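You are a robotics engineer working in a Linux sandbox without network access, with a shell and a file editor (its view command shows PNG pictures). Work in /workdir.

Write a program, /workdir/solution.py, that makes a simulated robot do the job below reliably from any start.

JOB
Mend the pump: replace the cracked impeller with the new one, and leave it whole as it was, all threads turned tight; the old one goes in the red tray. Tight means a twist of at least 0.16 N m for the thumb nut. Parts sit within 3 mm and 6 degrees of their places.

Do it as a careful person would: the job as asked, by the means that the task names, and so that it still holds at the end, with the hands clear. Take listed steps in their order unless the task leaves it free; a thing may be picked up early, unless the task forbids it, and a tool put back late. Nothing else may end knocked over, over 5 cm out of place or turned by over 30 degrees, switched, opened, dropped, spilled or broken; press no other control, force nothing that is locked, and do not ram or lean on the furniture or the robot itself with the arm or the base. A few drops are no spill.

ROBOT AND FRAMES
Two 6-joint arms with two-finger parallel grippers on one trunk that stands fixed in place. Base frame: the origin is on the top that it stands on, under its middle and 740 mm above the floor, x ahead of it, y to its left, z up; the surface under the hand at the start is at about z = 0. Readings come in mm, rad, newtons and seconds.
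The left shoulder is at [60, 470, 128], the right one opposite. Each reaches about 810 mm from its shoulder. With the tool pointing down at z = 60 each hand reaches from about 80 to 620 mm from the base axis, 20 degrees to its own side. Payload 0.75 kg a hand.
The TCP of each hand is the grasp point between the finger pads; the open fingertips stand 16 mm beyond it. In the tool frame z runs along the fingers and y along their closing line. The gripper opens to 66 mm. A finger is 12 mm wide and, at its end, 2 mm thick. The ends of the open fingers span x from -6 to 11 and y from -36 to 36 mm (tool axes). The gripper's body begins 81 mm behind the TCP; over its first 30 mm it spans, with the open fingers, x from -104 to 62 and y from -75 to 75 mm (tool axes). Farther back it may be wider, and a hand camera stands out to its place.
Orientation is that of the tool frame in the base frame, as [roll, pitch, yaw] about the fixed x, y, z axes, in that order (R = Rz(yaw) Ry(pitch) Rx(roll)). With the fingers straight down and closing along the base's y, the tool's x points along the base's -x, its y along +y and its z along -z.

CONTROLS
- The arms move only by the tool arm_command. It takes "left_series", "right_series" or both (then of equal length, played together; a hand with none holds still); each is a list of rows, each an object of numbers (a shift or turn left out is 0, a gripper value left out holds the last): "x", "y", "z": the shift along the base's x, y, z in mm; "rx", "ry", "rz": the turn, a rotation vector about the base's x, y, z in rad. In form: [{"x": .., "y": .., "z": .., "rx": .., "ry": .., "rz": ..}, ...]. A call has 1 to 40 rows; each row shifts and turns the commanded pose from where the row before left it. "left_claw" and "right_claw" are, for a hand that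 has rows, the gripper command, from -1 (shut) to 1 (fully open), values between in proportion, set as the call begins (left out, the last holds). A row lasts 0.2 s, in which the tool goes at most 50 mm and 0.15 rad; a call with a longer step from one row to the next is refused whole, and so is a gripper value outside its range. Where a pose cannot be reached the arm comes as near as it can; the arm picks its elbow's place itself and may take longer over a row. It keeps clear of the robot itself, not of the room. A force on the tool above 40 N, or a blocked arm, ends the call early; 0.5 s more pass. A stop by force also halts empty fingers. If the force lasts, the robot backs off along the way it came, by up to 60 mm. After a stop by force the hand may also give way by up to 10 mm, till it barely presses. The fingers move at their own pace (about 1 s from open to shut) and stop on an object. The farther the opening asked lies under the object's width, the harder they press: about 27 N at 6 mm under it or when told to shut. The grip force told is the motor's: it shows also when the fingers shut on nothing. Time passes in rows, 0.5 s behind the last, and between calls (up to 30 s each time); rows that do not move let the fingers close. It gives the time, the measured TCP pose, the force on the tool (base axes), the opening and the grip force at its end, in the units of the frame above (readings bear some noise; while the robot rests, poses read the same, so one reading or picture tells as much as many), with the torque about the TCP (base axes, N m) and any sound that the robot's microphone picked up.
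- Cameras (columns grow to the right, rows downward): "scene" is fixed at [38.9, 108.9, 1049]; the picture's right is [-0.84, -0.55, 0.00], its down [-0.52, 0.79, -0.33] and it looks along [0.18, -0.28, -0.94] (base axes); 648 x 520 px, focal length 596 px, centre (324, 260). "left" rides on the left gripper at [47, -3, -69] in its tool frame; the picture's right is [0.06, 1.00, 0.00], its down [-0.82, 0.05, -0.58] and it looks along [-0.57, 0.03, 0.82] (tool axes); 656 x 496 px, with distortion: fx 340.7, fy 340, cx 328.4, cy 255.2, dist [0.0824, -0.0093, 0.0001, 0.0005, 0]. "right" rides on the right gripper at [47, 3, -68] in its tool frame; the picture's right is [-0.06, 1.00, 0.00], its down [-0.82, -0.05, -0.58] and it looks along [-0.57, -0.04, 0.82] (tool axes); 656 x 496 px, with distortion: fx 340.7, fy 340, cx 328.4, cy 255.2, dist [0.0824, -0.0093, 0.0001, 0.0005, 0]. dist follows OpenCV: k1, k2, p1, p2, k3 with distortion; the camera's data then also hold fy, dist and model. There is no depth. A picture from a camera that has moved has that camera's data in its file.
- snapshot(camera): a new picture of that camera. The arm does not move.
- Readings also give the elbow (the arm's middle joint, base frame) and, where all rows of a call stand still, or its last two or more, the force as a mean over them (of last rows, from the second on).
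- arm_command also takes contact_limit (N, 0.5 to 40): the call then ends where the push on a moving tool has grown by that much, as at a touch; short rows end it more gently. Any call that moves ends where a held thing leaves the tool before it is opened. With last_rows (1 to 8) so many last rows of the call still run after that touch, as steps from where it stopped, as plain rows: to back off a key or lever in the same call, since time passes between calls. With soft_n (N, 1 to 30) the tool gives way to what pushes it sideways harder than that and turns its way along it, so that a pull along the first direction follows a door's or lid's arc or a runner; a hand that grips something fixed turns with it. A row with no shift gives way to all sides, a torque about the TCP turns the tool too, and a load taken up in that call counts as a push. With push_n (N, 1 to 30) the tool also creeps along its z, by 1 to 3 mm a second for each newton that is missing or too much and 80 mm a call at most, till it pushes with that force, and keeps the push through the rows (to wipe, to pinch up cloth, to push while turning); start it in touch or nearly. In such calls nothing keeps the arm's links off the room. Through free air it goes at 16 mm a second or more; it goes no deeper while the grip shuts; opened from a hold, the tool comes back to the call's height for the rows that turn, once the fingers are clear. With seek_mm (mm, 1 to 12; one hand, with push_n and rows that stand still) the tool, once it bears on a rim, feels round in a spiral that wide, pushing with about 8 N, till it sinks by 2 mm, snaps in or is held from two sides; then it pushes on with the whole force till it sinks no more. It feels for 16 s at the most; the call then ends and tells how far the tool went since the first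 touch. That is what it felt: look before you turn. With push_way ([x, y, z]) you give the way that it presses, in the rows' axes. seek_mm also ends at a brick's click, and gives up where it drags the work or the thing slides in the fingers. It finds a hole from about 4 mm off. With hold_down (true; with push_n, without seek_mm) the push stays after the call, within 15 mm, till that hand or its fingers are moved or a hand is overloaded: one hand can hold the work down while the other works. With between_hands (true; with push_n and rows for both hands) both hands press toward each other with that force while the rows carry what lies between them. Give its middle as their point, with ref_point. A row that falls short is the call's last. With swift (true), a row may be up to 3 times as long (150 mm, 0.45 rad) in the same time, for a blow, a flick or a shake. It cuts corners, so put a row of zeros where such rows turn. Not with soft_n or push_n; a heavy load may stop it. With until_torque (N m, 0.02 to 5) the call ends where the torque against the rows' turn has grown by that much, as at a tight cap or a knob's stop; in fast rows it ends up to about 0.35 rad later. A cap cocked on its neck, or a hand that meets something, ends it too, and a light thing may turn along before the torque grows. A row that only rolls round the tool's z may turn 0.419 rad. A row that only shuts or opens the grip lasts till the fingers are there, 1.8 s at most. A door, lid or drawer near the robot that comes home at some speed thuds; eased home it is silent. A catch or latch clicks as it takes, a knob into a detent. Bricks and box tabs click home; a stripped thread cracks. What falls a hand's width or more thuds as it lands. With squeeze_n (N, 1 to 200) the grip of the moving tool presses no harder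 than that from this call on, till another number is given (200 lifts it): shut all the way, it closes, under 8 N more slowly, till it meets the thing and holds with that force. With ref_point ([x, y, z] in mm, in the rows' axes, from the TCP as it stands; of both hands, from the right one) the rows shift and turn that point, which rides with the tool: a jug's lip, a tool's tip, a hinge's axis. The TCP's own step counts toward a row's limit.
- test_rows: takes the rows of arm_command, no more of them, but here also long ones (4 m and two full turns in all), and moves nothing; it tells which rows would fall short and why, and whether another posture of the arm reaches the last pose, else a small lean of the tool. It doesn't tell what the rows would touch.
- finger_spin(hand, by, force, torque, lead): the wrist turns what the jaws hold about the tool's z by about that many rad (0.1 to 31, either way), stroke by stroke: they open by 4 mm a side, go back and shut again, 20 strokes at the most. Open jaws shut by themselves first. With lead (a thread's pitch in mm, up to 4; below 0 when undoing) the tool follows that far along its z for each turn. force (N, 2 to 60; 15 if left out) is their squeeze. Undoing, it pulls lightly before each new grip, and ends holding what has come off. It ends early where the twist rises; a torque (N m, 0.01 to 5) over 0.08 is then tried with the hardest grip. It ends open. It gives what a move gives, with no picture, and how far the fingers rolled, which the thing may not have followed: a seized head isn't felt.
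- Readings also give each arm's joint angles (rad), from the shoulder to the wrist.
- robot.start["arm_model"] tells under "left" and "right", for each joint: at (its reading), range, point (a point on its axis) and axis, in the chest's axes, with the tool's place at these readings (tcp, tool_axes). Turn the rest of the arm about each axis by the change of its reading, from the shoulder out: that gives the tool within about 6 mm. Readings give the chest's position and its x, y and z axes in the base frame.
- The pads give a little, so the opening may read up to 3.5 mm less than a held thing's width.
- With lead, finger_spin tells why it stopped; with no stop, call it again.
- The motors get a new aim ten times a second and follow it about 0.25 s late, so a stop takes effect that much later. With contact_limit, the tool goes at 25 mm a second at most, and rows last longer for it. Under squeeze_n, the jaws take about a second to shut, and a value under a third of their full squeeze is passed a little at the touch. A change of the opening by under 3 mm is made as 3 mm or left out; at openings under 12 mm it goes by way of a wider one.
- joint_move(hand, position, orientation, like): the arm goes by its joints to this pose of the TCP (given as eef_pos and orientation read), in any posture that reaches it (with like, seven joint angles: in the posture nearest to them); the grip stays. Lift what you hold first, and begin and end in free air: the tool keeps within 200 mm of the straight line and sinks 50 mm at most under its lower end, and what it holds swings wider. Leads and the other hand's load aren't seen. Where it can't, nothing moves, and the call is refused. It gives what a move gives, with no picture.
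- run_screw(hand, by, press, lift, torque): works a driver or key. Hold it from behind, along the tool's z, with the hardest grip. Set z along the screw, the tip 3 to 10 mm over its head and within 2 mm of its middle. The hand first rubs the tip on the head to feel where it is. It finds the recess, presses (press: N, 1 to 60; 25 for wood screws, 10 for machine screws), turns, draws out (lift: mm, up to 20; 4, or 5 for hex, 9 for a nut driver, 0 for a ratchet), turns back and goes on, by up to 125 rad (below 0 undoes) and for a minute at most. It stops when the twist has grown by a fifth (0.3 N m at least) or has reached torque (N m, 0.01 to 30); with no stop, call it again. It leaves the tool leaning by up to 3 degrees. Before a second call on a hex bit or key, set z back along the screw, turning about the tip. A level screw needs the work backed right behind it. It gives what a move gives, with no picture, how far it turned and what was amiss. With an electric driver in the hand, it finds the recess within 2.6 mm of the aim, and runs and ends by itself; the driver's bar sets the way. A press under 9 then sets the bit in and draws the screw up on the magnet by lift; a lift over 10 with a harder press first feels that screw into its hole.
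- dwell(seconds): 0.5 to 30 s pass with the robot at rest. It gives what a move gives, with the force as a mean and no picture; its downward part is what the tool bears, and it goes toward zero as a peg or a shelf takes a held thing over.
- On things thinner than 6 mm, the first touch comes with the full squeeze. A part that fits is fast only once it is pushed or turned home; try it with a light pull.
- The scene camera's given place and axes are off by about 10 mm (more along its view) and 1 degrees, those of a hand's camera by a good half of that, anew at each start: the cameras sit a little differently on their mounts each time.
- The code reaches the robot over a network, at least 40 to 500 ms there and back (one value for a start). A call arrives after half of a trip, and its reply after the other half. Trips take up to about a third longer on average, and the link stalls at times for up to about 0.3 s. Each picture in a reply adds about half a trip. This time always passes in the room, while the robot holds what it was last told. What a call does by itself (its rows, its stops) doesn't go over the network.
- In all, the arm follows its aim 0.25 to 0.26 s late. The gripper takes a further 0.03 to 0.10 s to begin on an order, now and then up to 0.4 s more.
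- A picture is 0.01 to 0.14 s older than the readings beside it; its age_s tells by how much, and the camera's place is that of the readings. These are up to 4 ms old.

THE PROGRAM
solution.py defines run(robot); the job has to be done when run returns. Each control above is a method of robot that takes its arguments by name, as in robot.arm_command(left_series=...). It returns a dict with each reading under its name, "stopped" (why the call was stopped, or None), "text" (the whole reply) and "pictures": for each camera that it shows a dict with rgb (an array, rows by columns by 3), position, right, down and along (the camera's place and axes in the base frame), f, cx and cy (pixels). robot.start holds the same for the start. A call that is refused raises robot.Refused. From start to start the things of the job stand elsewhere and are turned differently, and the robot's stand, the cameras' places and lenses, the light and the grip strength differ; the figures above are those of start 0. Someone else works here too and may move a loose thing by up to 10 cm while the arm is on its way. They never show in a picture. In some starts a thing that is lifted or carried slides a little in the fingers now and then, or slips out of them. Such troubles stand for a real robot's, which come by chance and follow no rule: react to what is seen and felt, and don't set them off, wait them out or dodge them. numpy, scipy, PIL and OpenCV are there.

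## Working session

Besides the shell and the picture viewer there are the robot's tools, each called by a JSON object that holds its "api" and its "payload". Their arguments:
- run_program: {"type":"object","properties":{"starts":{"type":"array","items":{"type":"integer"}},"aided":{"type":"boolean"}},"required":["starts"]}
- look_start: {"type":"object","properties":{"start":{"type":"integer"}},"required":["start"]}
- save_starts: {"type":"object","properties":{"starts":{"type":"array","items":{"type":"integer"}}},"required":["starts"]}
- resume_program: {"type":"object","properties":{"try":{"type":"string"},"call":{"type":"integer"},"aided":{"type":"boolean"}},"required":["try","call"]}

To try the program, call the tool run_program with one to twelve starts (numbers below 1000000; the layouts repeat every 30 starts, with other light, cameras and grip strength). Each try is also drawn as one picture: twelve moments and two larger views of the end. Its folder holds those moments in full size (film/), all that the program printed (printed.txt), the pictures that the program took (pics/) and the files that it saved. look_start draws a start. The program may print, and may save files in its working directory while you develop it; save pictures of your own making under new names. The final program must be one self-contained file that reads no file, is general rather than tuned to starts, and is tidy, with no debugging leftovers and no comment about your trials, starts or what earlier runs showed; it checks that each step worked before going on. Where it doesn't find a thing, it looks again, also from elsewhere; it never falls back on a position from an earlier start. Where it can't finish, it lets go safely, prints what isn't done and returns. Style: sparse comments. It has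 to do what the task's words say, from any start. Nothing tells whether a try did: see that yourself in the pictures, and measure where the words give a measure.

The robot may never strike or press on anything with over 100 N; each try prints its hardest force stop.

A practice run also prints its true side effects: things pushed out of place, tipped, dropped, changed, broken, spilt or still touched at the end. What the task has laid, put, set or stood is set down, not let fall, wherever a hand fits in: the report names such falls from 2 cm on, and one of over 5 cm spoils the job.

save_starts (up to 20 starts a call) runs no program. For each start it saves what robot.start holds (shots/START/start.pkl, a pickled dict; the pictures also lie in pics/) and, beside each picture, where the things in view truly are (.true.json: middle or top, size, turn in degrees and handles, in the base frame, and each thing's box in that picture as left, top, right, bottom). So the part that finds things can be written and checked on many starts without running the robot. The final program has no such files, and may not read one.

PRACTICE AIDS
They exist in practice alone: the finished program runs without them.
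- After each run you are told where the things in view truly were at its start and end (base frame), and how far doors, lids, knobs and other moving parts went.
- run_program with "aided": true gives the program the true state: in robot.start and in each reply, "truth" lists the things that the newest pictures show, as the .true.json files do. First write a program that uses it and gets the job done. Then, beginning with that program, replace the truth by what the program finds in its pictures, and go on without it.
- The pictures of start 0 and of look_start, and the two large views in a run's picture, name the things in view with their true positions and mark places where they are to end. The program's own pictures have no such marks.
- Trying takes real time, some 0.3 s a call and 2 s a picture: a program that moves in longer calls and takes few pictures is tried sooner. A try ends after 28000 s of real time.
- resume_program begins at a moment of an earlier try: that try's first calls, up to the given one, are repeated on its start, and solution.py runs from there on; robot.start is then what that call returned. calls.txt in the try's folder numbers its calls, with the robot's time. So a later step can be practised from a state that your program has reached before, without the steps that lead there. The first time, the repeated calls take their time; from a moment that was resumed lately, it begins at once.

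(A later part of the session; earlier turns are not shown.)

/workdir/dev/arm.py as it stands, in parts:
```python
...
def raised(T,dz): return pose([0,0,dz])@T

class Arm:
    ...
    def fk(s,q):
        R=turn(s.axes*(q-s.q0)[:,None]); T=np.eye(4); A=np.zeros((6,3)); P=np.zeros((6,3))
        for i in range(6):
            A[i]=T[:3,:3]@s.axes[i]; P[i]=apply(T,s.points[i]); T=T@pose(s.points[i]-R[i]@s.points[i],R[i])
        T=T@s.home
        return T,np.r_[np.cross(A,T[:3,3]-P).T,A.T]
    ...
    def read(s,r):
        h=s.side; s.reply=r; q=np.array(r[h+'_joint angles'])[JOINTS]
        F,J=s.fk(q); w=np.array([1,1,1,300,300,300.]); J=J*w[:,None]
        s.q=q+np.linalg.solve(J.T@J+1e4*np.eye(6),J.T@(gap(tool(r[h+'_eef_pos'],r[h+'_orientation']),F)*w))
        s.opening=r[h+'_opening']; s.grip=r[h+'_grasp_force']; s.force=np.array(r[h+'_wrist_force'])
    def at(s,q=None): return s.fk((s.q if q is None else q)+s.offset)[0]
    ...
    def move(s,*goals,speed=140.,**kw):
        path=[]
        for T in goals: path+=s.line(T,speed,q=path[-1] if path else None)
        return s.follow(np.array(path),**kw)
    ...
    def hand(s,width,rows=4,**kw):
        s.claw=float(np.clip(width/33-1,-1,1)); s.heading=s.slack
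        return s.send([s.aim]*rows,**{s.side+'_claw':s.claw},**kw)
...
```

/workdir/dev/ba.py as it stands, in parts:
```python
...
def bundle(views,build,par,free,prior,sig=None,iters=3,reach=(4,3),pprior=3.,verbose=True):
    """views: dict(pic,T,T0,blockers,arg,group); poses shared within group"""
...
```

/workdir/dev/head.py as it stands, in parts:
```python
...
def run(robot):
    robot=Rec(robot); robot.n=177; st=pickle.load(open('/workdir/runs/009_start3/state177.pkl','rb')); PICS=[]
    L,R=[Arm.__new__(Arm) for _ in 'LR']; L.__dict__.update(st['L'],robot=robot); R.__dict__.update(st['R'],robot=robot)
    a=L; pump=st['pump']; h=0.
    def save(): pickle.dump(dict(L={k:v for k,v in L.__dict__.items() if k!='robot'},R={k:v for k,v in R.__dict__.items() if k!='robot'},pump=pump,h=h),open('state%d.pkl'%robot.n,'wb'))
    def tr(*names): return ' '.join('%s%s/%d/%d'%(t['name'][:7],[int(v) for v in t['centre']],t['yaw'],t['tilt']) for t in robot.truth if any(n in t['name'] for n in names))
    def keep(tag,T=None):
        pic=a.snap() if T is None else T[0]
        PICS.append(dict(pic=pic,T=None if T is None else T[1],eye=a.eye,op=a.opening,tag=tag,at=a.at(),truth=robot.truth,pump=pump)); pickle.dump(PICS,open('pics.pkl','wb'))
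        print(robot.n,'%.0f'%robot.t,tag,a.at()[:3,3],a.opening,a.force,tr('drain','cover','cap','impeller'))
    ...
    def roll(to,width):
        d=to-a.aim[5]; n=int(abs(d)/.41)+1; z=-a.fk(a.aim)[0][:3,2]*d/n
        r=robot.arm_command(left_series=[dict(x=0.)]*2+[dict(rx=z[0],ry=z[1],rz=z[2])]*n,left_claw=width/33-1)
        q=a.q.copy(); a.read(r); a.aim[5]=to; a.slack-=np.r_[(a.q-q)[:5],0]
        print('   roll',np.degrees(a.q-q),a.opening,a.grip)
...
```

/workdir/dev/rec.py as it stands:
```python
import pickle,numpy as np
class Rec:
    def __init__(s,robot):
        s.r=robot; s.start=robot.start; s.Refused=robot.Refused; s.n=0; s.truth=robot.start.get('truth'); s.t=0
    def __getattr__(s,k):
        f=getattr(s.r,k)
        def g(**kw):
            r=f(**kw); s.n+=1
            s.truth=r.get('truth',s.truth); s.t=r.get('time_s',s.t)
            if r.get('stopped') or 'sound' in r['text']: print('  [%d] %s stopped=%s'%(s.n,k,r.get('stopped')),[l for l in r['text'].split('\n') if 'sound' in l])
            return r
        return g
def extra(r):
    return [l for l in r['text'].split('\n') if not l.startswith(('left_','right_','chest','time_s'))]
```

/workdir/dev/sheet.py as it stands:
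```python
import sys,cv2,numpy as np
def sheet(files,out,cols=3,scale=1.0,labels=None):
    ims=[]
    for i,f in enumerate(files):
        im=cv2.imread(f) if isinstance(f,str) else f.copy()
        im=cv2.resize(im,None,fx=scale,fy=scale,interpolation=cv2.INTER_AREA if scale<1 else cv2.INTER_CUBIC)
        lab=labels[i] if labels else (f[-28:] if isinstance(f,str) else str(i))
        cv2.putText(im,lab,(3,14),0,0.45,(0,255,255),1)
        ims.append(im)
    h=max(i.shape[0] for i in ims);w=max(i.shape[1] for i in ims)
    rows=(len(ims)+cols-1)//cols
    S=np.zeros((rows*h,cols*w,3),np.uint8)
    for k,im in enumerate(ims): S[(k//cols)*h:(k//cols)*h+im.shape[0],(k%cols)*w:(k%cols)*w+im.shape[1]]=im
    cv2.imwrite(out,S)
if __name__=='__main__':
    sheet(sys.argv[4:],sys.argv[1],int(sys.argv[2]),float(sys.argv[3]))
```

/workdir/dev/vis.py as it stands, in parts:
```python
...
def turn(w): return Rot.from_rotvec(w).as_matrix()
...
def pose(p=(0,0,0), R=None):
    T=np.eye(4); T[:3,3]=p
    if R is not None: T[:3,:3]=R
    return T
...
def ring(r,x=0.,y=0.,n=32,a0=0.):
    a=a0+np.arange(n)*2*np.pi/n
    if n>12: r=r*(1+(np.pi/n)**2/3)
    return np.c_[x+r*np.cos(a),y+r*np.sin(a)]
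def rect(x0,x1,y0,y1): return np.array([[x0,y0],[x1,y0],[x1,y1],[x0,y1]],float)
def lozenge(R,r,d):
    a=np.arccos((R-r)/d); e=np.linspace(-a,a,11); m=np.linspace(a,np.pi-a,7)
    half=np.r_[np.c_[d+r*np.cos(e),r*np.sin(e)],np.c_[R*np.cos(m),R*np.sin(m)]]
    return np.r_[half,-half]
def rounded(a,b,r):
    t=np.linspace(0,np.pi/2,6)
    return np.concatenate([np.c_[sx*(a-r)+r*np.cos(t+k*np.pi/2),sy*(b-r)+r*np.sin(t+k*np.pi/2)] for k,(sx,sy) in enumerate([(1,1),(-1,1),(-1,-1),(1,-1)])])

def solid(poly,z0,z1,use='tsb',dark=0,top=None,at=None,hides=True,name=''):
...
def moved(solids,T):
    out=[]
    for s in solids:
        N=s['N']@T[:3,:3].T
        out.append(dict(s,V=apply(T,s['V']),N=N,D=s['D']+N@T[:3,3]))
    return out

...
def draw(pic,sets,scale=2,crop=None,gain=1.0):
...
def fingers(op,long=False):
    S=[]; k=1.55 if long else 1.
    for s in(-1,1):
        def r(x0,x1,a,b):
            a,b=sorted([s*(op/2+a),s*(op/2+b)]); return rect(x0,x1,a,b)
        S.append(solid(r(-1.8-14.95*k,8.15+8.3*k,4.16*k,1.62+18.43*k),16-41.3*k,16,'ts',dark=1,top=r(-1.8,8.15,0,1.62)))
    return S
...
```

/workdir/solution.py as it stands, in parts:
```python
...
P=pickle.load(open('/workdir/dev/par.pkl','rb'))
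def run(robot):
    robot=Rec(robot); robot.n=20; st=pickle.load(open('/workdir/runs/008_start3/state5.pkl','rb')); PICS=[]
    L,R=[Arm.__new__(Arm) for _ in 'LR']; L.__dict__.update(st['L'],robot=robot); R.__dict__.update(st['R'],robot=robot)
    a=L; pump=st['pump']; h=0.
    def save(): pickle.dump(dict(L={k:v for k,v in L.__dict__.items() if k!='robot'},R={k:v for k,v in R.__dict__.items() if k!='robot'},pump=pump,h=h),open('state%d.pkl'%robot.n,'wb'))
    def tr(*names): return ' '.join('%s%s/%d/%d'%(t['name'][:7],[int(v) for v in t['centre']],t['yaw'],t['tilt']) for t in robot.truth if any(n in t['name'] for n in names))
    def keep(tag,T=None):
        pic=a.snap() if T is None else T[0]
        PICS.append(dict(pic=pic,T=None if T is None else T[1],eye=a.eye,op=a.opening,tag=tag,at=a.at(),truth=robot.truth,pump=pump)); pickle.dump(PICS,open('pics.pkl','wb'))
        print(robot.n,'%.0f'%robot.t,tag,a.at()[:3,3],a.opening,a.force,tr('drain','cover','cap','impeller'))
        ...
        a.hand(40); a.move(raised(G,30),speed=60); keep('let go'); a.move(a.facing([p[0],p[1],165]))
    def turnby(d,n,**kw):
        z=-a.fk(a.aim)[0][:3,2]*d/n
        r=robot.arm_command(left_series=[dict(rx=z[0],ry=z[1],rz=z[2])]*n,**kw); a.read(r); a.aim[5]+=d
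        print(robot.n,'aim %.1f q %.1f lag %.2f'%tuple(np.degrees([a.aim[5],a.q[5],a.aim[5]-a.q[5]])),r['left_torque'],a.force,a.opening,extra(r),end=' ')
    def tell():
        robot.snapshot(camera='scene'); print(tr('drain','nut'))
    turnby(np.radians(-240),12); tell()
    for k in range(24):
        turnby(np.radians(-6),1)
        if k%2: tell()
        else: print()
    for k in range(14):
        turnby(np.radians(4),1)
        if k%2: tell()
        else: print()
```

{"api": "resume_program", "payload": {"try": "008_start3", "call": 20, "aided": true}}

```text
start 3: the program ran to its end; ended at 86 s after 59 calls; force stops 0; side effects: pump nut0 is still touched; picture: runs/012_start3/film.png
truly, at the start (base frame, mm): drain pump middle [207.0, 58.0, 49.0], turned -49.0 degrees; new impeller middle [206.0, 281.0, 20.0], turned -162.0 degrees; pump cover middle [203.0, 55.0, 100.0], turned -49.0 degrees; shaft cap middle [203.0, 55.0, 96.0], turned -49.0 degrees; thumb nut middle [169.0, 94.0, 93.0], turned -49.0 degrees; thumb nut middle [237.0, 15.0, 93.0], turned -49.0 degrees; red tray top [169.0, -221.0, 4.0], turned -51.0 degrees; pump leaflet middle [555.0, -123.0, 133.0], turned -89.0 degrees; small red t-shirt middle [396.0, 254.0, 11.0], its own corners (two of the hem, then the upper outer ends) [[505.0, 281.0, 12.0], [505.0, 207.0, 8.0], [426.0, 188.0, 9.0], [424.0, 319.0, 11.0]], the middle of its top edge [508.0, 259.0, 8.0], 27% lying open; spares tray middle [206.0, 281.0, 7.0], turned -72.0 degrees; red tray middle [169.0, -221.0, 7.0], turned -51.0 degrees
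truly, at the end (base frame, mm): drain pump middle [199.0, 64.0, 51.0], turned -46.0 degrees; new impeller middle [206.0, 281.0, 20.0], turned -162.0 degrees; pump cover middle [196.0, 59.0, 102.0], turned -46.0 degrees; shaft cap middle [196.0, 60.0, 98.0], turned -46.0 degrees; thumb nut middle [160.0, 97.0, 97.0], turned -10.0 degrees; thumb nut middle [232.0, 22.0, 94.0], turned -46.0 degrees; red tray top [169.0, -221.0, 4.0], turned -51.0 degrees; red tray middle [169.0, -221.0, 7.0], turned -51.0 degrees; spares tray middle [206.0, 281.0, 7.0], turned -72.0 degrees; small red t-shirt middle [396.0, 254.0, 11.0], its own corners (two of the hem, then the upper outer ends) [[505.0, 281.0, 12.0], [505.0, 207.0, 8.0], [426.0, 188.0, 9.0], [424.0, 319.0, 11.0]], the middle of its top edge [508.0, 259.0, 8.0], 27% lying open; pump leaflet middle [555.0, -123.0, 133.0], turned -89.0 degrees
 turn about the tool's z of: [0.0, -5.934]"] 
60 aim -215.6 q -168.1 lag -47.44 [-0.19, 0.21, -0.16] [ 0.3 -2.5  0.2] 25.2 ["left joints allow a turn about the tool's z of: [0.0, -5.934]"] drain p[201, 60, 50]/-47/2 thumb n[160, 93, 95]/-59/2 thumb n[231, 17, 95]/-47/2
62 aim -211.6 q -164.0 lag -47.62 [-0.2, 0.14, -0.15] [-0.5 -1.5 -0.1] 25.2 ["left joints allow a turn about the tool's z of: [0.175, -5.76]"] 
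63 aim -207.6 q -159.8 lag -47.77 [-0.31, 0.16, -0.11] [-0.2 -1.4 -0.2] 25.2 ["left joints allow a turn about the tool's z of: [0.175, -5.76]"] drain p[200, 60, 50]/-46/1 thumb n[159, 93, 95]/-50/1 thumb n[231, 19, 94]/-46/1
65 aim -203.6 q -156.0 lag -47.53 [-0.28, 0.17, -0.1] [-0.4 -0.2 -1.5] 25.2 ["left joints allow a turn about the tool's z of: [0.349, -5.76]"] 
66 aim -199.6 q -151.9 lag -47.72 [-0.36, 0.14, -0.12] [-0.5  0.4 -1.5] 25.2 ["left joints allow a turn about the tool's z of: [0.349, -5.585]"] drain p[200, 62, 50]/-46/1 thumb n[159, 95, 95]/-42/1 thumb n[232, 20, 94]/-46/1
68 aim -195.6 q -148.1 lag -47.43 [-0.18, 0.16, -0.05] [-1.4  2.8 -6.8] 25.2 ["left joints allow a turn about the tool's z of: [0.349, -5.585]"] 
69 aim -191.6 q -143.7 lag -47.85 [-0.23, 0.19, -0.03] [-1.1  1.2 -7. ] 25.2 ["left joints allow a turn about the tool's z of: [0.524, -5.411]"] drain p[199, 62, 50]/-46/1 thumb n[159, 95, 96]/-34/1 thumb n[232, 21, 94]/-46/1
71 aim -187.6 q -140.1 lag -47.46 [-0.28, 0.07, -0.02] [ 0.2  1.4 -7.4] 25.2 ["left joints allow a turn about the tool's z of: [0.524, -5.411]"] 
72 aim -183.6 q -135.9 lag -47.64 [-0.11, 0.17, -0.04] [-0.6  3.3 -6.5] 25.2 ["left joints allow a turn about the tool's z of: [0.698, -5.411]"] drain p[199, 63, 50]/-45/1 thumb n[159, 95, 97]/-26/1 thumb n[232, 22, 94]/-45/1
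74 aim -179.6 q -132.2 lag -47.40 [-0.07, -0.03, -0.02] [-1.1  1.6 -6. ] 25.2 ["left joints allow a turn about the tool's z of: [0.698, -5.236]"] 
75 aim -175.6 q -128.3 lag -47.27 [-0.03, -0.1, -0.07] [ 1.   2.  -7.2] 25.2 ["left joints allow a turn about the tool's z of: [0.698, -5.236]"] drain p[199, 64, 50]/-45/2 thumb n[159, 96, 97]/-18/2 thumb n[233, 22, 94]/-45/2
77 aim -171.6 q -124.3 lag -47.32 [-0.01, -0.07, -0.04] [ 0.1  2.6 -6.2] 25.2 ["left joints allow a turn about the tool's z of: [0.873, -5.236]"] 
78 aim -167.6 q -120.4 lag -47.20 [-0.06, -0.05, -0.04] [ 0.8  2.8 -8.7] 25.2 ["left joints allow a turn about the tool's z of: [0.873, -5.061]"] drain p[199, 64, 51]/-46/2 thumb n[160, 97, 97]/-10/2 thumb n[232, 22, 94]/-46/2
```

```bash
cd /workdir; cut -c1-220 runs/012_start3/printed.txt | sed 's/thumb n\[23[0-9], 1[0-9], 93\][-/0-9]*//'
```

```text
21 aim -79.6 q -79.2 lag -0.40 [0.2, 0.28, 0.03] [ 1.7 -2.3  0.5] 25.5 ["left joints allow a turn about the tool's z of: [1.571, -4.363]"] drain p[208, 59, 49]/-50/1 thumb n[170, 96, 94]/32/1 thumb n[236, 16, 94]/-50/1
23 aim -85.6 q -85.0 lag -0.57 [0.17, 0.27, 0.02] [ 1.6 -2.4 -0.1] 25.5 ["left joints allow a turn about the tool's z of: [1.571, -4.538]"] 
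24 aim -91.6 q -91.1 lag -0.45 [0.1, 0.17, 0.03] [ 0.5  0.  -0.5] 25.5 ["left joints allow a turn about the tool's z of: [1.396, -4.538]"] drain p[207, 60, 49]/-50/0 thumb n[170, 96, 94]/20/0 thumb n[237, 16, 94]/-50/0
26 aim -97.6 q -96.8 lag -0.72 [0.1, 0.18, 0.05] [ 1.1 -2.   0.3] 25.5 ["left joints allow a turn about the tool's z of: [1.222, -4.712]"] 
27 aim -103.6 q -103.0 lag -0.56 [0.07, 0.16, 0.06] [ 0.7 -0.5 -1.1] 25.5 ["left joints allow a turn about the tool's z of: [1.222, -4.712]"] drain p[207, 60, 49]/-50/0 thumb n[170, 96, 94]/8/0 thumb n[237, 17, 94]/-50/0
29 aim -109.6 q -109.1 lag -0.48 [0.09, 0.02, 0.08] [ 2.2 -2.4 -0.1] 25.5 ["left joints allow a turn about the tool's z of: [1.047, -4.887]"] 
30 aim -115.6 q -114.7 lag -0.86 [-0.06, 0.11, 0.06] [ 1.  -2.   0.3] 25.5 ["left joints allow a turn about the tool's z of: [1.047, -5.061]"] drain p[207, 60, 49]/-50/0 thumb n[170, 96, 94]/-3/0 thumb n[237, 17, 94]/-50
32 aim -121.6 q -121.1 lag -0.51 [0.04, 0.06, 0.01] [ 0.9 -1.2 -0.9] 25.5 ["left joints allow a turn about the tool's z of: [0.873, -5.061]"] 
33 aim -127.6 q -126.9 lag -0.66 [0.13, 0.18, 0.03] [ 0.4 -1.6 -0.5] 25.5 ["left joints allow a turn about the tool's z of: [0.698, -5.236]"] drain p[207, 60, 49]/-50/0 thumb n[170, 96, 94]/-15/0 thumb n[237, 17, 94]/-50
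35 aim -133.6 q -133.4 lag -0.22 [0.1, -0.02, -0.03] [ 0.6 -1.  -0.4] 25.5 ["left joints allow a turn about the tool's z of: [0.698, -5.236]"] 
36 aim -139.6 q -139.2 lag -0.36 [0.11, 0.01, 0.02] [ 1.2 -0.9 -1.5] 25.5 ["left joints allow a turn about the tool's z of: [0.524, -5.411]"] drain p[207, 60, 49]/-50/0 thumb n[170, 96, 94]/-28/0 thumb n[237, 17, 94]/-50
38 aim -145.6 q -145.3 lag -0.30 [0.07, 0.03, 0.03] [-0.4 -0.2 -1. ] 25.5 ["left joints allow a turn about the tool's z of: [0.524, -5.585]"] 
39 aim -151.6 q -150.8 lag -0.80 [-0.03, 0.13, 0.08] [ 1.7 -2.8 -0.1] 25.5 ["left joints allow a turn about the tool's z of: [0.349, -5.585]"] drain p[207, 60, 49]/-50/0 thumb n[170, 96, 94]/-39/0 thumb n[236, 17, 94]/-5
41 aim -157.6 q -156.9 lag -0.67 [0.03, -0.03, 0.05] [ 1.  -0.9 -0.4] 25.5 ["left joints allow a turn about the tool's z of: [0.175, -5.76]"] 
42 aim -163.6 q -162.7 lag -0.89 [0.07, 0.11, 0.13] [ 1.2 -1.8  0.1] 25.5 ["left joints allow a turn about the tool's z of: [0.175, -5.76]"] drain p[207, 60, 49]/-50/0 thumb n[170, 97, 94]/-51/0 thumb n[236, 17, 94]/-50/
44 aim -169.6 q -168.8 lag -0.81 [0.04, 0.03, 0.14] [ 1.1 -0.8 -0.3] 25.5 ["left joints allow a turn about the tool's z of: [0.0, -5.934]"] 
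45 aim -175.6 q -174.4 lag -1.20 [0.05, 0.08, 0.19] [ 1.6 -0.4 -0.7] 25.5 ["left joints allow a turn about the tool's z of: [0.0, -6.109]"] drain p[208, 60, 49]/-51/0 thumb n[171, 97, 94]/-62/0 thumb n[237, 16, 94]/-51/0
47 aim -181.6 q -174.7 lag -6.88 [0.06, 0.08, 0.13] [ 2.4 -1.7  0.3] 25.5 ['left hand out of reach, approached as far as the arm can: row 1 (row 1: joint 6 at its end (1 is at the shoulder); short by 1.0 mm and 0.105 rad
48 aim -187.6 q -174.7 lag -12.87 [0.08, 0.25, 0.13] [ 3.2 -2.6  0. ] 25.5 ['left hand out of reach, approached as far as the arm can: row 1 (row 1: joint 6 at its end (1 is at the shoulder); short by 1.0 mm and 0.105 ra
50 aim -193.6 q -174.9 lag -18.63 [0.0, 0.07, 0.15] [ 3.  -0.8  0.3] 25.5 ['left hand out of reach, approached as far as the arm can: row 1 (row 1: joint 6 at its end (1 is at the shoulder); short by 1.0 mm and 0.105 rad
51 aim -199.6 q -175.0 lag -24.62 [0.07, 0.32, 0.16] [ 4.1 -0.7  0.1] 25.5 ['left hand out of reach, approached as far as the arm can: row 1 (row 1: joint 6 at its end (1 is at the shoulder); short by 1.0 mm and 0.105 ra
53 aim -205.6 q -174.8 lag -30.77 [0.11, 0.21, 0.15] [ 4.1 -2.8 -0.3] 25.5 ['left hand out of reach, approached as far as the arm can: row 1 (row 1: joint 6 at its end (1 is at the shoulder); short by 1.0 mm and 0.105 ra
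54 aim -211.6 q -174.8 lag -36.78 [0.13, 0.16, 0.15] [ 4.3 -1.6  0.9] 25.2 ['left hand out of reach, approached as far as the arm can: row 1 (row 1: joint 6 at its end (1 is at the shoulder); short by 1.0 mm and 0.105 ra
56 aim -217.6 q -174.9 lag -42.67 [0.1, 0.16, 0.14] [ 5.  -2.4 -0.1] 25.2 ['left hand out of reach, approached as far as the arm can: row 1 (row 1: joint 6 at its end (1 is at the shoulder); short by 1.0 mm and 0.105 rad
57 aim -223.6 q -174.9 lag -48.65 [0.12, 0.18, 0.13] [ 3.9 -0.3  2.3] 25.2 ['left hand out of reach, approached as far as the arm can: row 1 (row 1: joint 6 at its end (1 is at the shoulder); short by 1.0 mm and 0.105 ra
59 aim -219.6 q -172.3 lag -47.25 [0.12, 0.09, -0.17] [ 4.5 -1.4  0.5] 25.2 ["left joints allow a turn about the tool's z of: [0.0, -5.934]"] 
60 aim -215.6 q -168.1 lag -47.44 [-0.19, 0.21, -0.16] [ 0.3 -2.5  0.2] 25.2 ["left joints allow a turn about the tool's z of: [0.0, -5.934]"] drain p[201, 60, 50]/-47/2 thumb n[160, 93, 95]/-59/2 thumb n[231, 17, 95]/-4
62 aim -211.6 q -164.0 lag -47.62 [-0.2, 0.14, -0.15] [-0.5 -1.5 -0.1] 25.2 ["left joints allow a turn about the tool's z of: [0.175, -5.76]"] 
63 aim -207.6 q -159.8 lag -47.77 [-0.31, 0.16, -0.11] [-0.2 -1.4 -0.2] 25.2 ["left joints allow a turn about the tool's z of: [0.175, -5.76]"] drain p[200, 60, 50]/-46/1 thumb n[159, 93, 95]/-50/1 thumb n[231, 19, 94]/-
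65 aim -203.6 q -156.0 lag -47.53 [-0.28, 0.17, -0.1] [-0.4 -0.2 -1.5] 25.2 ["left joints allow a turn about the tool's z of: [0.349, -5.76]"] 
66 aim -199.6 q -151.9 lag -47.72 [-0.36, 0.14, -0.12] [-0.5  0.4 -1.5] 25.2 ["left joints allow a turn about the tool's z of: [0.349, -5.585]"] drain p[200, 62, 50]/-46/1 thumb n[159, 95, 95]/-42/1 thumb n[232, 20, 94]/
68 aim -195.6 q -148.1 lag -47.43 [-0.18, 0.16, -0.05] [-1.4  2.8 -6.8] 25.2 ["left joints allow a turn about the tool's z of: [0.349, -5.585]"] 
69 aim -191.6 q -143.7 lag -47.85 [-0.23, 0.19, -0.03] [-1.1  1.2 -7. ] 25.2 ["left joints allow a turn about the tool's z of: [0.524, -5.411]"] drain p[199, 62, 50]/-46/1 thumb n[159, 95, 96]/-34/1 thumb n[232, 21, 94]/
71 aim -187.6 q -140.1 lag -47.46 [-0.28, 0.07, -0.02] [ 0.2  1.4 -7.4] 25.2 ["left joints allow a turn about the tool's z of: [0.524, -5.411]"] 
72 aim -183.6 q -135.9 lag -47.64 [-0.11, 0.17, -0.04] [-0.6  3.3 -6.5] 25.2 ["left joints allow a turn about the tool's z of: [0.698, -5.411]"] drain p[199, 63, 50]/-45/1 thumb n[159, 95, 97]/-26/1 thumb n[232, 22, 94]/
74 aim -179.6 q -132.2 lag -47.40 [-0.07, -0.03, -0.02] [-1.1  1.6 -6. ] 25.2 ["left joints allow a turn about the tool's z of: [0.698, -5.236]"] 
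75 aim -175.6 q -128.3 lag -47.27 [-0.03, -0.1, -0.07] [ 1.   2.  -7.2] 25.2 ["left joints allow a turn about the tool's z of: [0.698, -5.236]"] drain p[199, 64, 50]/-45/2 thumb n[159, 96, 97]/-18/2 thumb n[233, 22, 94]/
77 aim -171.6 q -124.3 lag -47.32 [-0.01, -0.07, -0.04] [ 0.1  2.6 -6.2] 25.2 ["left joints allow a turn about the tool's z of: [0.873, -5.236]"] 
78 aim -167.6 q -120.4 lag -47.20 [-0.06, -0.05, -0.04] [ 0.8  2.8 -8.7] 25.2 ["left joints allow a turn about the tool's z of: [0.873, -5.061]"] drain p[199, 64, 51]/-46/2 thumb n[160, 97, 97]/-10/2 thumb n[232, 22, 94]
```

```bash
cd /workdir && python - <<'E'
head=open('dev/head.py').read().replace("robot.n=177","robot.n=20").replace("009_start3/state177","008_start3/state5")
open('solution.py','w').write(head+'''    def turnby(d,n,**kw):
        z=-a.fk(a.aim)[0][:3,2]*d/n
        r=robot.arm_command(left_series=[dict(rx=z[0],ry=z[1],rz=z[2])]*n,**kw); a.read(r); a.aim[5]+=d
        print(robot.n,'aim %.1f lag %.2f'%tuple(np.degrees([a.aim[5],a.aim[5]-a.q[5]])),r['left_torque'][2],a.force[2],a.opening,extra(r)[1:],end=' ')
    def tell():
        robot.snapshot(camera='left'); print(tr('drain','nut')[:62])
    turnby(np.radians(-290),13); tell()
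    roll(2.5,35); a.hand(0)
    a.move(raised(a.at(),-3),speed=20,free=False); print(a.force)
    for k in range(30):
        turnby(np.radians(-6),1)
        if k%3==2: tell()
        else: print()
    for k in range(21):
        turnby(np.radians(6),1)
        if k%3==2: tell()
        else: print()
''')
E
```

```text
(no output)
```

{"api": "resume_program", "payload": {"try": "008_start3", "call": 20, "aided": true}}

```text
start 3: the program ran to its end; ended at 106 s after 73 calls; force stops 0; side effects: none; picture: runs/013_start3/film.png
truly, at the start (base frame, mm): drain pump middle [207.0, 58.0, 49.0], turned -49.0 degrees; new impeller middle [206.0, 281.0, 20.0], turned -162.0 degrees; pump cover middle [203.0, 55.0, 100.0], turned -49.0 degrees; shaft cap middle [203.0, 55.0, 96.0], turned -49.0 degrees; thumb nut middle [169.0, 94.0, 93.0], turned -49.0 degrees; thumb nut middle [237.0, 15.0, 93.0], turned -49.0 degrees; red tray top [169.0, -221.0, 4.0], turned -51.0 degrees; pump leaflet middle [555.0, -123.0, 133.0], turned -89.0 degrees; small red t-shirt middle [396.0, 254.0, 11.0], its own corners (two of the hem, then the upper outer ends) [[505.0, 281.0, 12.0], [505.0, 207.0, 8.0], [426.0, 188.0, 9.0], [424.0, 319.0, 11.0]], the middle of its top edge [508.0, 259.0, 8.0], 27% lying open; spares tray middle [206.0, 281.0, 7.0], turned -72.0 degrees; red tray middle [169.0, -221.0, 7.0], turned -51.0 degrees
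truly, at the end (base frame, mm): drain pump middle [209.0, 39.0, 49.0], turned -52.0 degrees; new impeller middle [206.0, 281.0, 20.0], turned -162.0 degrees; pump cover middle [205.0, 35.0, 100.0], turned -52.0 degrees; shaft cap middle [205.0, 35.0, 96.0], turned -52.0 degrees; thumb nut middle [173.0, 76.0, 93.0], turned -96.0 degrees; thumb nut middle [237.0, -6.0, 93.0], turned -52.0 degrees; red tray top [169.0, -221.0, 4.0], turned -51.0 degrees; spares tray middle [206.0, 281.0, 7.0], turned -72.0 degrees; red tray middle [169.0, -221.0, 7.0], turned -51.0 degrees; small red t-shirt middle [396.0, 254.0, 11.0], its own corners (two of the hem, then the upper outer ends) [[505.0, 281.0, 12.0], [505.0, 207.0, 8.0], [426.0, 188.0, 9.0], [424.0, 319.0, 11.0]], the middle of its top edge [508.0, 259.0, 8.0], 27% lying open; pump leaflet middle [555.0, -123.0, 133.0], turned -89.0 degrees
51 0.53 12.8 25.5 [] drain p[207, 59, 49]/-50/0 thumb n[170, 96, 93]/-87/0 thumb n[
46 aim 47.2 lag -2.56 0.49 18.4 25.2 [] 
47 aim 41.2 lag -2.49 0.59 17.5 25.2 [] 
48 aim 35.2 lag -2.57 0.58 14.4 24.6 [] drain p[208, 58, 49]/-51/0 thumb n[171, 95, 93]/-89/0 thumb n[
50 aim 29.2 lag -2.84 0.5 14.1 24.6 [] 
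51 aim 23.2 lag -2.11 0.45 14.8 23.8 [] 
52 aim 17.2 lag -2.92 0.62 16.5 23.2 [] drain p[209, 55, 49]/-51/0 thumb n[173, 92, 93]/-94/0 thumb n[
54 aim 11.2 lag -2.16 0.42 14.8 22.6 [] 
55 aim 5.2 lag -1.71 0.31 11.9 21.5 [] 
56 aim -0.8 lag -2.26 0.41 13.6 20.9 [] drain p[209, 48, 49]/-55/0 thumb n[175, 88, 93]/-98/0 thumb n[
58 aim -6.8 lag -1.47 0.23 11.6 19.4 [] 
59 aim -12.8 lag -0.82 0.16 15.2 17.7 [] 
  [60] arm_command stopped=stopped in row 1 (left hand): the held thing left the tool; the commanded pose is now the measured one []
60 aim -18.8 lag -0.48 0.02 1.3 0.0 ['stopped in row 1 (left hand): the held thing left the tool; the commanded pose is now the measured one'] drain p[208, 40, 49]/-52/0 thumb n[172, 78, 93]/-96/0 thumb n[
62 aim -24.8 lag -1.14 0.01 1.1 0.0 [] 
63 aim -30.8 lag -0.48 -0.02 0.8 0.0 [] 
64 aim -36.8 lag -0.86 0.05 2.9 0.0 [] drain p[208, 40, 49]/-52/0 thumb n[172, 78, 93]/-96/0 thumb n[
66 aim -30.8 lag 0.04 -0.04 -0.1 0.0 [] 
67 aim -24.8 lag -0.10 0.01 0.5 0.0 [] 
68 aim -18.8 lag -0.02 -0.02 0.7 0.0 [] drain p[208, 40, 49]/-52/0 thumb n[172, 78, 93]/-96/0 thumb n[
70 aim -12.8 lag -0.16 -0.03 -0.6 0.0 [] 
71 aim -6.8 lag 0.07 -0.09 3.1 0.0 [] 
72 aim -0.8 lag 0.42 -0.07 2.5 0.0 [] drain p[208, 40, 49]/-52/0 thumb n[172, 77, 93]/-95/0 thumb n[
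74 aim 5.2 lag 0.17 -0.1 3.8 0.0 [] 
75 aim 11.2 lag 0.23 -0.12 2.9 0.0 [] 
76 aim 17.2 lag 0.14 -0.12 4.0 0.0 [] drain p[208, 39, 49]/-52/0 thumb n[172, 77, 93]/-95/0 thumb n[
78 aim 23.2 lag 0.28 -0.13 2.3 0.0 [] 
79 aim 29.2 lag 0.36 -0.07 1.1 0.0 [] 
80 aim 35.2 lag 0.45 -0.07 2.5 0.0 [] drain p[209, 39, 49]/-52/0 thumb n[173, 76, 93]/-96/0 thumb n[
82 aim 41.2 lag 0.00 0.04 0.1 0.0 [] 
83 aim 47.2 lag 0.29 -0.01 -0.7 0.0 [] 
84 aim 53.2 lag 0.22 0.0 -1.2 0.0 [] drain p[209, 39, 49]/-52/0 thumb n[173, 76, 93]/-96/0 thumb n[
86 aim 59.2 lag 0.13 -0.02 -0.9 0.0 [] 
87 aim 65.2 lag -0.05 0.0 -0.4 0.0 [] 
88 aim 71.2 lag 0.04 0.01 -0.5 0.0 [] drain p[209, 39, 49]/-52/0 thumb n[173, 76, 93]/-96/0 thumb n[
90 aim 77.2 lag 0.35 0.01 -0.1 0.0 [] 
91 aim 83.2 lag 0.32 -0.02 0.1 0.0 [] 
92 aim 89.2 lag 0.03 0.0 -0.6 0.0 [] drain p[209, 39, 49]/-52/0 thumb n[173, 76, 93]/-96/0 thumb n[
```

```bash
cd /workdir; cut -c1-160 runs/013_start3/printed.txt | head -30
```

```text
21 aim -129.6 lag -1.11 0.03 0.5 25.5 [] drain p[207, 60, 49]/-50/0 thumb n[170, 96, 94]/-17/0 thumb n[
   roll [  0.12  -0.06  -0.02   0.17  -0.14 271.01] 35.4 0.0
[-1.1  5.1 18. ]
26 aim 137.2 lag -0.57 0.04 15.1 25.5 [] 
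27 aim 131.2 lag -0.21 0.05 13.7 25.5 [] 
28 aim 125.2 lag -0.45 0.05 14.4 25.5 [] drain p[207, 60, 49]/-50/0 thumb n[170, 96, 94]/-34/0 thumb n[
30 aim 119.2 lag -0.64 0.05 15.2 25.5 [] 
31 aim 113.2 lag -0.82 0.09 15.1 25.5 [] 
32 aim 107.2 lag -0.93 0.13 14.7 25.5 [] drain p[207, 60, 49]/-50/0 thumb n[170, 96, 93]/-52/0 thumb n[
34 aim 101.2 lag -1.07 0.18 15.6 25.5 [] 
35 aim 95.2 lag -1.27 0.19 15.1 25.5 [] 
36 aim 89.2 lag -1.68 0.26 15.2 25.5 [] drain p[207, 59, 49]/-50/0 thumb n[170, 96, 93]/-69/0 thumb n[
38 aim 83.2 lag -1.90 0.35 15.9 25.5 [] 
39 aim 77.2 lag -1.57 0.26 12.9 25.5 [] 
40 aim 71.2 lag -1.88 0.41 11.8 25.5 [] drain p[207, 59, 49]/-50/0 thumb n[170, 96, 93]/-78/0 thumb n[
42 aim 65.2 lag -2.29 0.45 11.1 25.2 [] 
43 aim 59.2 lag -2.47 0.51 10.4 25.5 [] 
44 aim 53.2 lag -2.51 0.53 12.8 25.5 [] drain p[207, 59, 49]/-50/0 thumb n[170, 96, 93]/-87/0 thumb n[
46 aim 47.2 lag -2.56 0.49 18.4 25.2 [] 
47 aim 41.2 lag -2.49 0.59 17.5 25.2 [] 
48 aim 35.2 lag -2.57 0.58 14.4 24.6 [] drain p[208, 58, 49]/-51/0 thumb n[171, 95, 93]/-89/0 thumb n[
50 aim 29.2 lag -2.84 0.5 14.1 24.6 [] 
51 aim 23.2 lag -2.11 0.45 14.8 23.8 [] 
52 aim 17.2 lag -2.92 0.62 16.5 23.2 [] drain p[209, 55, 49]/-51/0 thumb n[173, 92, 93]/-94/0 thumb n[
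54 aim 11.2 lag -2.16 0.42 14.8 22.6 [] 
55 aim 5.2 lag -1.71 0.31 11.9 21.5 [] 
56 aim -0.8 lag -2.26 0.41 13.6 20.9 [] drain p[209, 48, 49]/-55/0 thumb n[175, 88, 93]/-98/0 thumb n[
58 aim -6.8 lag -1.47 0.23 11.6 19.4 [] 
59 aim -12.8 lag -0.82 0.16 15.2 17.7 [] 
  [60] arm_command stopped=stopped in row 1 (left hand): the held thing left the tool; the commanded pose is now the measured one []
```

```bash
cd /workdir && cat > dev/model1.py <<'E'
from vis import *
import pickle
PAR=dict(pickle.load(open('/workdir/dev/par.pkl','rb')))
PAR.update(bend=62,o1=25.9,o2=24.4,oz=72.2,rin=23.3,stud=3,studz=85,studt=2.2,studtz=86,shaft=2.5,shaftz=96,bush=5.5,bushz=57,hole=3.75,
  cap=7.4,caph=13.4,capt=6.6,disc=21,discz=2,hub=7,hubz=30.7,bore=3.1,nk=7.6,kz0=18.5,kz1=29.7,kr=13.2,nz0=0.,outb=8.5,outby=46,hz=31.,capz0=0.,discz0=0.)
def base(p):
    S=[solid(rect(-p['bx'],p['bx'],-p['by'],p['by']),p['bz0'],p['bz'],'tb',name='base'),
       solid(rect(-p['mx'],p['mx'],-p['my'],p['my']),p['mz0'],p['mz1'],'Ts',name='motor'),
       solid(rect(-p['yx'],p['yx'],p['my'],p['yy']),p['yz0'],p['yz1'],'tsb',name='yellow'),
       solid(rect(-p['lx'],p['lx'],-p['my']-.5,-p['my']),p['lz0'],p['lz1'],'tsb',name='label',hides=False),
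       solid(ring(p['bowl']),p['bowlz'],72,'tsb',name='bowl'),
       solid(rounded(p['bend'],p['barw'],6),p['barz'],72,'tbs',name='bar'),
       solid(ring(p['outr'],n=24),20,p['outy'],'s',at=pose([p['outx'],0,p['outz']],turn([-np.pi/2,0,0])),name='outlet')]
    for x in(-p['d'],p['d']): S.append(solid(ring(p['post'],x,0,6,p['pa']/10),4,p['barz'],'s',name='post'))
    return S
def circle(r,z,dark,x=0,name=''): return solid(ring(r,x),z-.05,z,'T',dark=dark,hides=False,name=name)
def seal(p): return [circle(p['o1'],p['oz'],1,name='o1'),circle(p['o2'],p['oz'],-1,name='o2'),circle(p['rin'],72.05,1,name='rin')]
def studs(p): return [solid(ring(p['stud'],x,n=16),72,p['studz'],'tsb',name='stud') for x in(-p['d'],p['d'])]
def shaft(p): return [solid(ring(p['shaft'],n=16),72,p['shaftz'],'ts',name='shaft')]
def cover(p):
    return [solid(lozenge(p['cR'],p['cr'],p['d']),p['cz0'],p['cz'],'tsb',name='plate'),
       solid(ring(p['dome']),78,p['domez'],'Ts',name='dome'),
       solid(ring(p['inr']),p['domez'],124,'s',name='inlet'),
       solid(ring(p['inR']),p['bead']-1,p['bead']+1,'ts',name='bead'),
       circle(p['inl'],p['top'],1,name='inbore')]
def holes(p): return [circle(p['hole'],p['cz']+.05,0,x,'hole') for x in(-p['d'],p['d'])]
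def nut(p): return [solid(ring(p['nk']),p['nz0'],p['kz0'],'sb',dark=1,name='neck'),solid(ring(p['kr']),p['kz0'],p['kz1'],'tsb',dark=1,name='knob')]
def cap(p): return [solid(ring(p['cap']),p['capz0'],p['caph'],'tsb',name='cap')]
def impeller(p): return [solid(ring(p['disc']),p['discz0'],p['discz'],'tsb',name='disc'),solid(ring(p['hub']),12,p['hubz'],'Ts',name='hub'),circle(p['bore'],p['hz'],1,name='bore')]
def up(S,z,x=0): return moved(S,pose([x,0,z]))
E
cat > dev/an10.py <<'E'
import sys;sys.path.insert(0,'/workdir/dev')
from model1 import *
from ba import *
from sheet import *
L=lambda r:pickle.load(open(f'/workdir/runs/{r}_start3/pics.pkl','rb'))
A,B,C=L('009'),L('010'),L('011')
def build(p,arg):
    S=base(p)
    if arg=='cover': return S[:4]+[dict(s,E=s['E'][:0]) for s in S[4:6]]+S[6:]+cover(p)+holes(p)+studs(p)
    S+=seal(p)+studs(p)
    if arg=='bare': return S+shaft(p)
    S+=up(impeller(p)[1:2],57.5)
    if arg=='imp': return S+up(impeller(p)[2:],57.5)+[solid(ring(p['shaft'],n=16),89,p['shaftz'],'ts',name='shaft')]
    return S+up(cap(p),89)
V=[(A,i,'cover') for i in(21,22,23)]+[(B,i,'cover') for i in(0,1)]+[(B,i,'cap') for i in range(8,14)]+[(C,i,'imp') for i in(4,5,6)]+[(C,i,'bare') for i in(13,14,15,16)]
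views=[dict(pic=P[i]['pic'],T=P[i]['T'],T0=P[i]['T'],arg=a,group=k,blockers=moved(fingers(P[i]['op'],True),P[i]['eye'])) for k,(P,i,a) in enumerate(V)]
free='bend barw barz bowl bowlz o1 o2 oz rin stud studz shaft shaftz hole cap caph hub hubz bore outr outx outz cR cr'.split()
par=bundle(views,build,PAR,free,(5,5,5,.05,.05,.05),iters=6,reach=(7,6,5,4,3,3))
pickle.dump(par,open('/workdir/dev/par1.pkl','wb'))
sheet([draw(views[i]['pic'],[views[i]['o']],1.6,(130,0,400,300)) for i in(2,8,9,12,14,17)],'/workdir/dev/a.png',3,.8)
E
python dev/an10.py
```

```text
rms 0.5075460629661553 bend=60.64(0.04) barw=8.39(0.03) barz=65.04(0.16) bowl=25.98(0.02) bowlz=44.28(0.32) o1=25.92(0.02) o2=24.51(0.02) oz=72.22(0.05) rin=23.62(0.02) stud=2.90(0.02) studz=85.13(0.15) shaft=2.71(0.05) shaftz=95.73(0.18) hole=3.66(0.07) cap=7.57(0.04) caph=12.95(0.14) hub=7.45(0.03) hubz=30.27(0.12) bore=3.47(0.08) outr=7.87(0.03) outx=8.17(0.06) outz=63.10(0.21) cR=28.42(0.05) cr=9.35(0.05)
base:2411,0.79,-0.21,0.48 motor:1497,0.78,0.00,0.59 yellow:820,0.67,0.48,1.00 label:284,0.82,-0.37,0.54 bowl:1689,0.80,-0.02,0.54 bar:1909,0.62,-0.01,0.71 outlet:845,0.72,0.00,0.49 post:399,0.79,-0.26,0.51 plate:894,0.74,0.01,0.50 dome:647,0.84,-0.05,0.33 inlet:46,0.71,0.18,0.66 bead:226,0.81,-0.02,0.53 inbore:284,0.86,0.24,0.35 hole:101,0.83,0.01,0.47 stud:619,0.67,-0.03,0.67 o1:1830,0.86,-0.02,0.23 o2:1732,0.86,0.04,0.26 rin:1675,0.85,-0.01,0.23 hub:393,0.73,0.05,0.86 cap:347,0.83,-0.00,0.54 bore:53,0.74,0.04,0.55 shaft:189,0.82,-0.01,0.38
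```

View /workdir/dev/a.png

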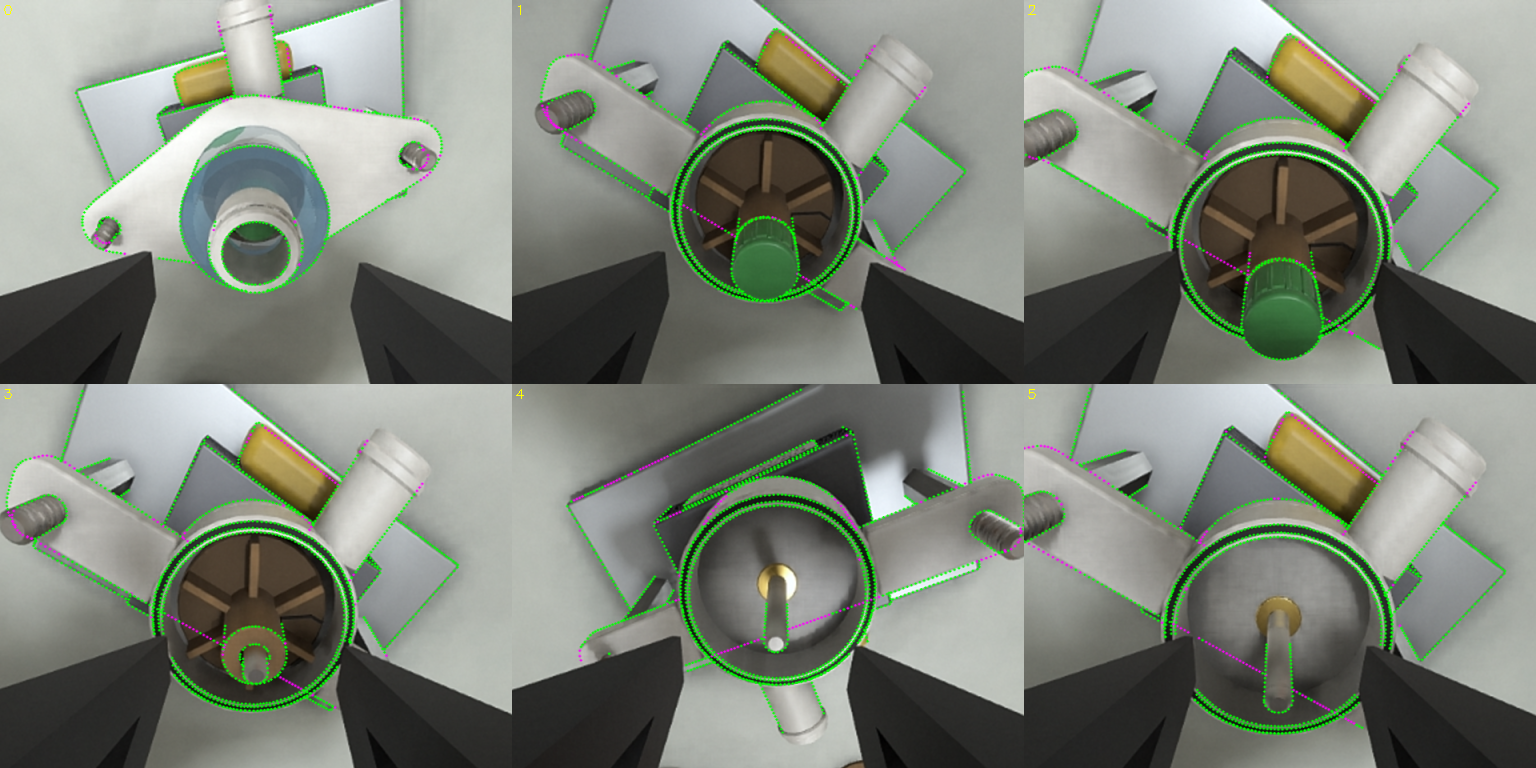

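```bash
cd /workdir && python - <<'E'
s=open('dev/model1.py').read()
s=s.replace("""       solid(rounded(p['bend'],p['barw'],6),p['barz'],72,'tbs',name='bar'),\n""","")
s=s.replace("    for x in(-p['d'],p['d']): S.append(","    for k in(-1,1): S.append(solid(rounded((p['bend']-20)/2,p['barw'],5)+[k*(p['bend']+20)/2,0],p['barz'],71.5,'tbs',name='bar'))\n    for x in(-p['d'],p['d']): S.append(")
s=s.replace("studz=85","studz=89,bowl=27.").replace("p['bowlz'],72,'tsb'","p['bowlz'],71.8,'tsb'").replace("p['studz'],'tsb'","p['studz'],'ts'")
open('dev/model1.py','w').write(s)
s=open('dev/an10.py').read()
s=s.replace("return S[:4]+[dict(s,E=s['E'][:0]) for s in S[4:6]]+S[6:]+cover(p)","return S+cover(p)").replace("reach=(7,6,5,4,3,3)","reach=(5,4,3,3,2,2)")
open('dev/an10.py','w').write(s)
E
python dev/an10.py
```

```text
rms 0.4868033795949563 bend=60.72(0.05) barw=8.53(0.03) barz=65.52(0.17) bowl=26.01(0.02) bowlz=44.77(0.31) o1=25.89(0.02) o2=24.48(0.02) oz=72.19(0.05) rin=23.59(0.02) stud=2.95(0.02) studz=90.60(0.10) shaft=2.71(0.05) shaftz=95.60(0.18) hole=3.66(0.07) cap=7.56(0.04) caph=12.85(0.14) hub=7.26(0.04) hubz=30.84(0.12) bore=3.49(0.08) outr=7.87(0.03) outx=8.18(0.06) outz=62.93(0.21) cR=28.42(0.05) cr=9.40(0.05)
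base:2406,0.77,-0.15,0.43 motor:1493,0.76,-0.00,0.62 yellow:821,0.65,0.48,0.94 label:285,0.81,-0.46,0.55 bowl:1746,0.78,-0.14,0.59 outlet:843,0.70,0.01,0.48 bar:1655,0.62,-0.04,0.70 post:400,0.77,-0.33,0.60 plate:887,0.73,-0.00,0.45 dome:646,0.83,-0.02,0.32 inlet:46,0.69,0.12,0.66 bead:226,0.80,-0.00,0.53 inbore:284,0.85,0.25,0.34 hole:101,0.82,-0.02,0.47 stud:605,0.81,0.01,0.46 o1:1830,0.86,-0.02,0.22 o2:1733,0.86,0.04,0.25 rin:1674,0.86,-0.00,0.23 hub:378,0.66,-0.06,0.70 cap:349,0.81,0.02,0.57 bore:53,0.71,0.03,0.60 shaft:189,0.82,-0.00,0.38
```

View /workdir/dev/a.png

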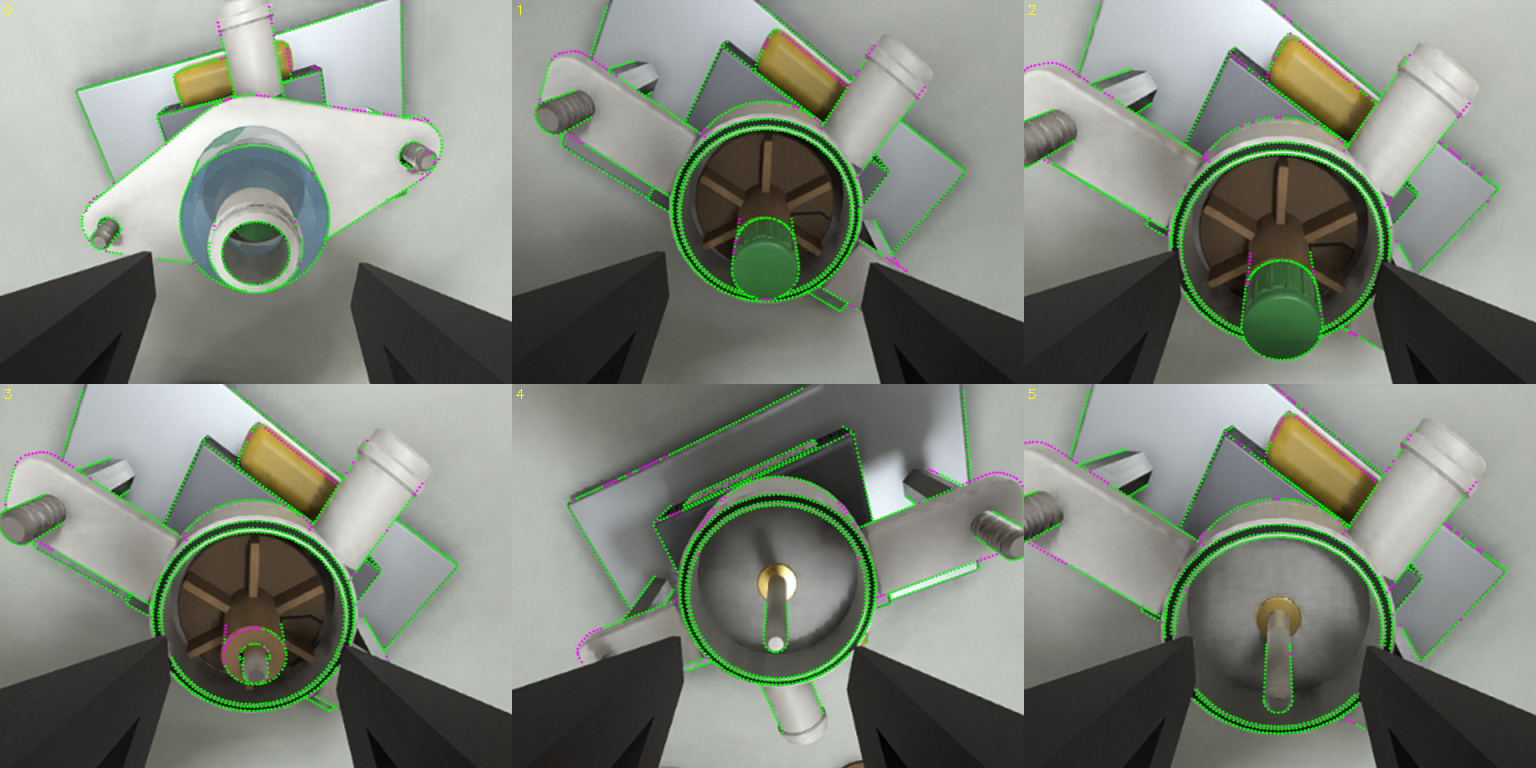

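```bash
cd /workdir && python dev/sheet.py dev/a.png 5 0.5 $(for n in 0 2 4 6 7 9 12 15 17 19 23 25 26 28 29 31 33 35 37 39; do echo shots/$n/pics/000_scene.png; done)
```

```text
(no output)
```

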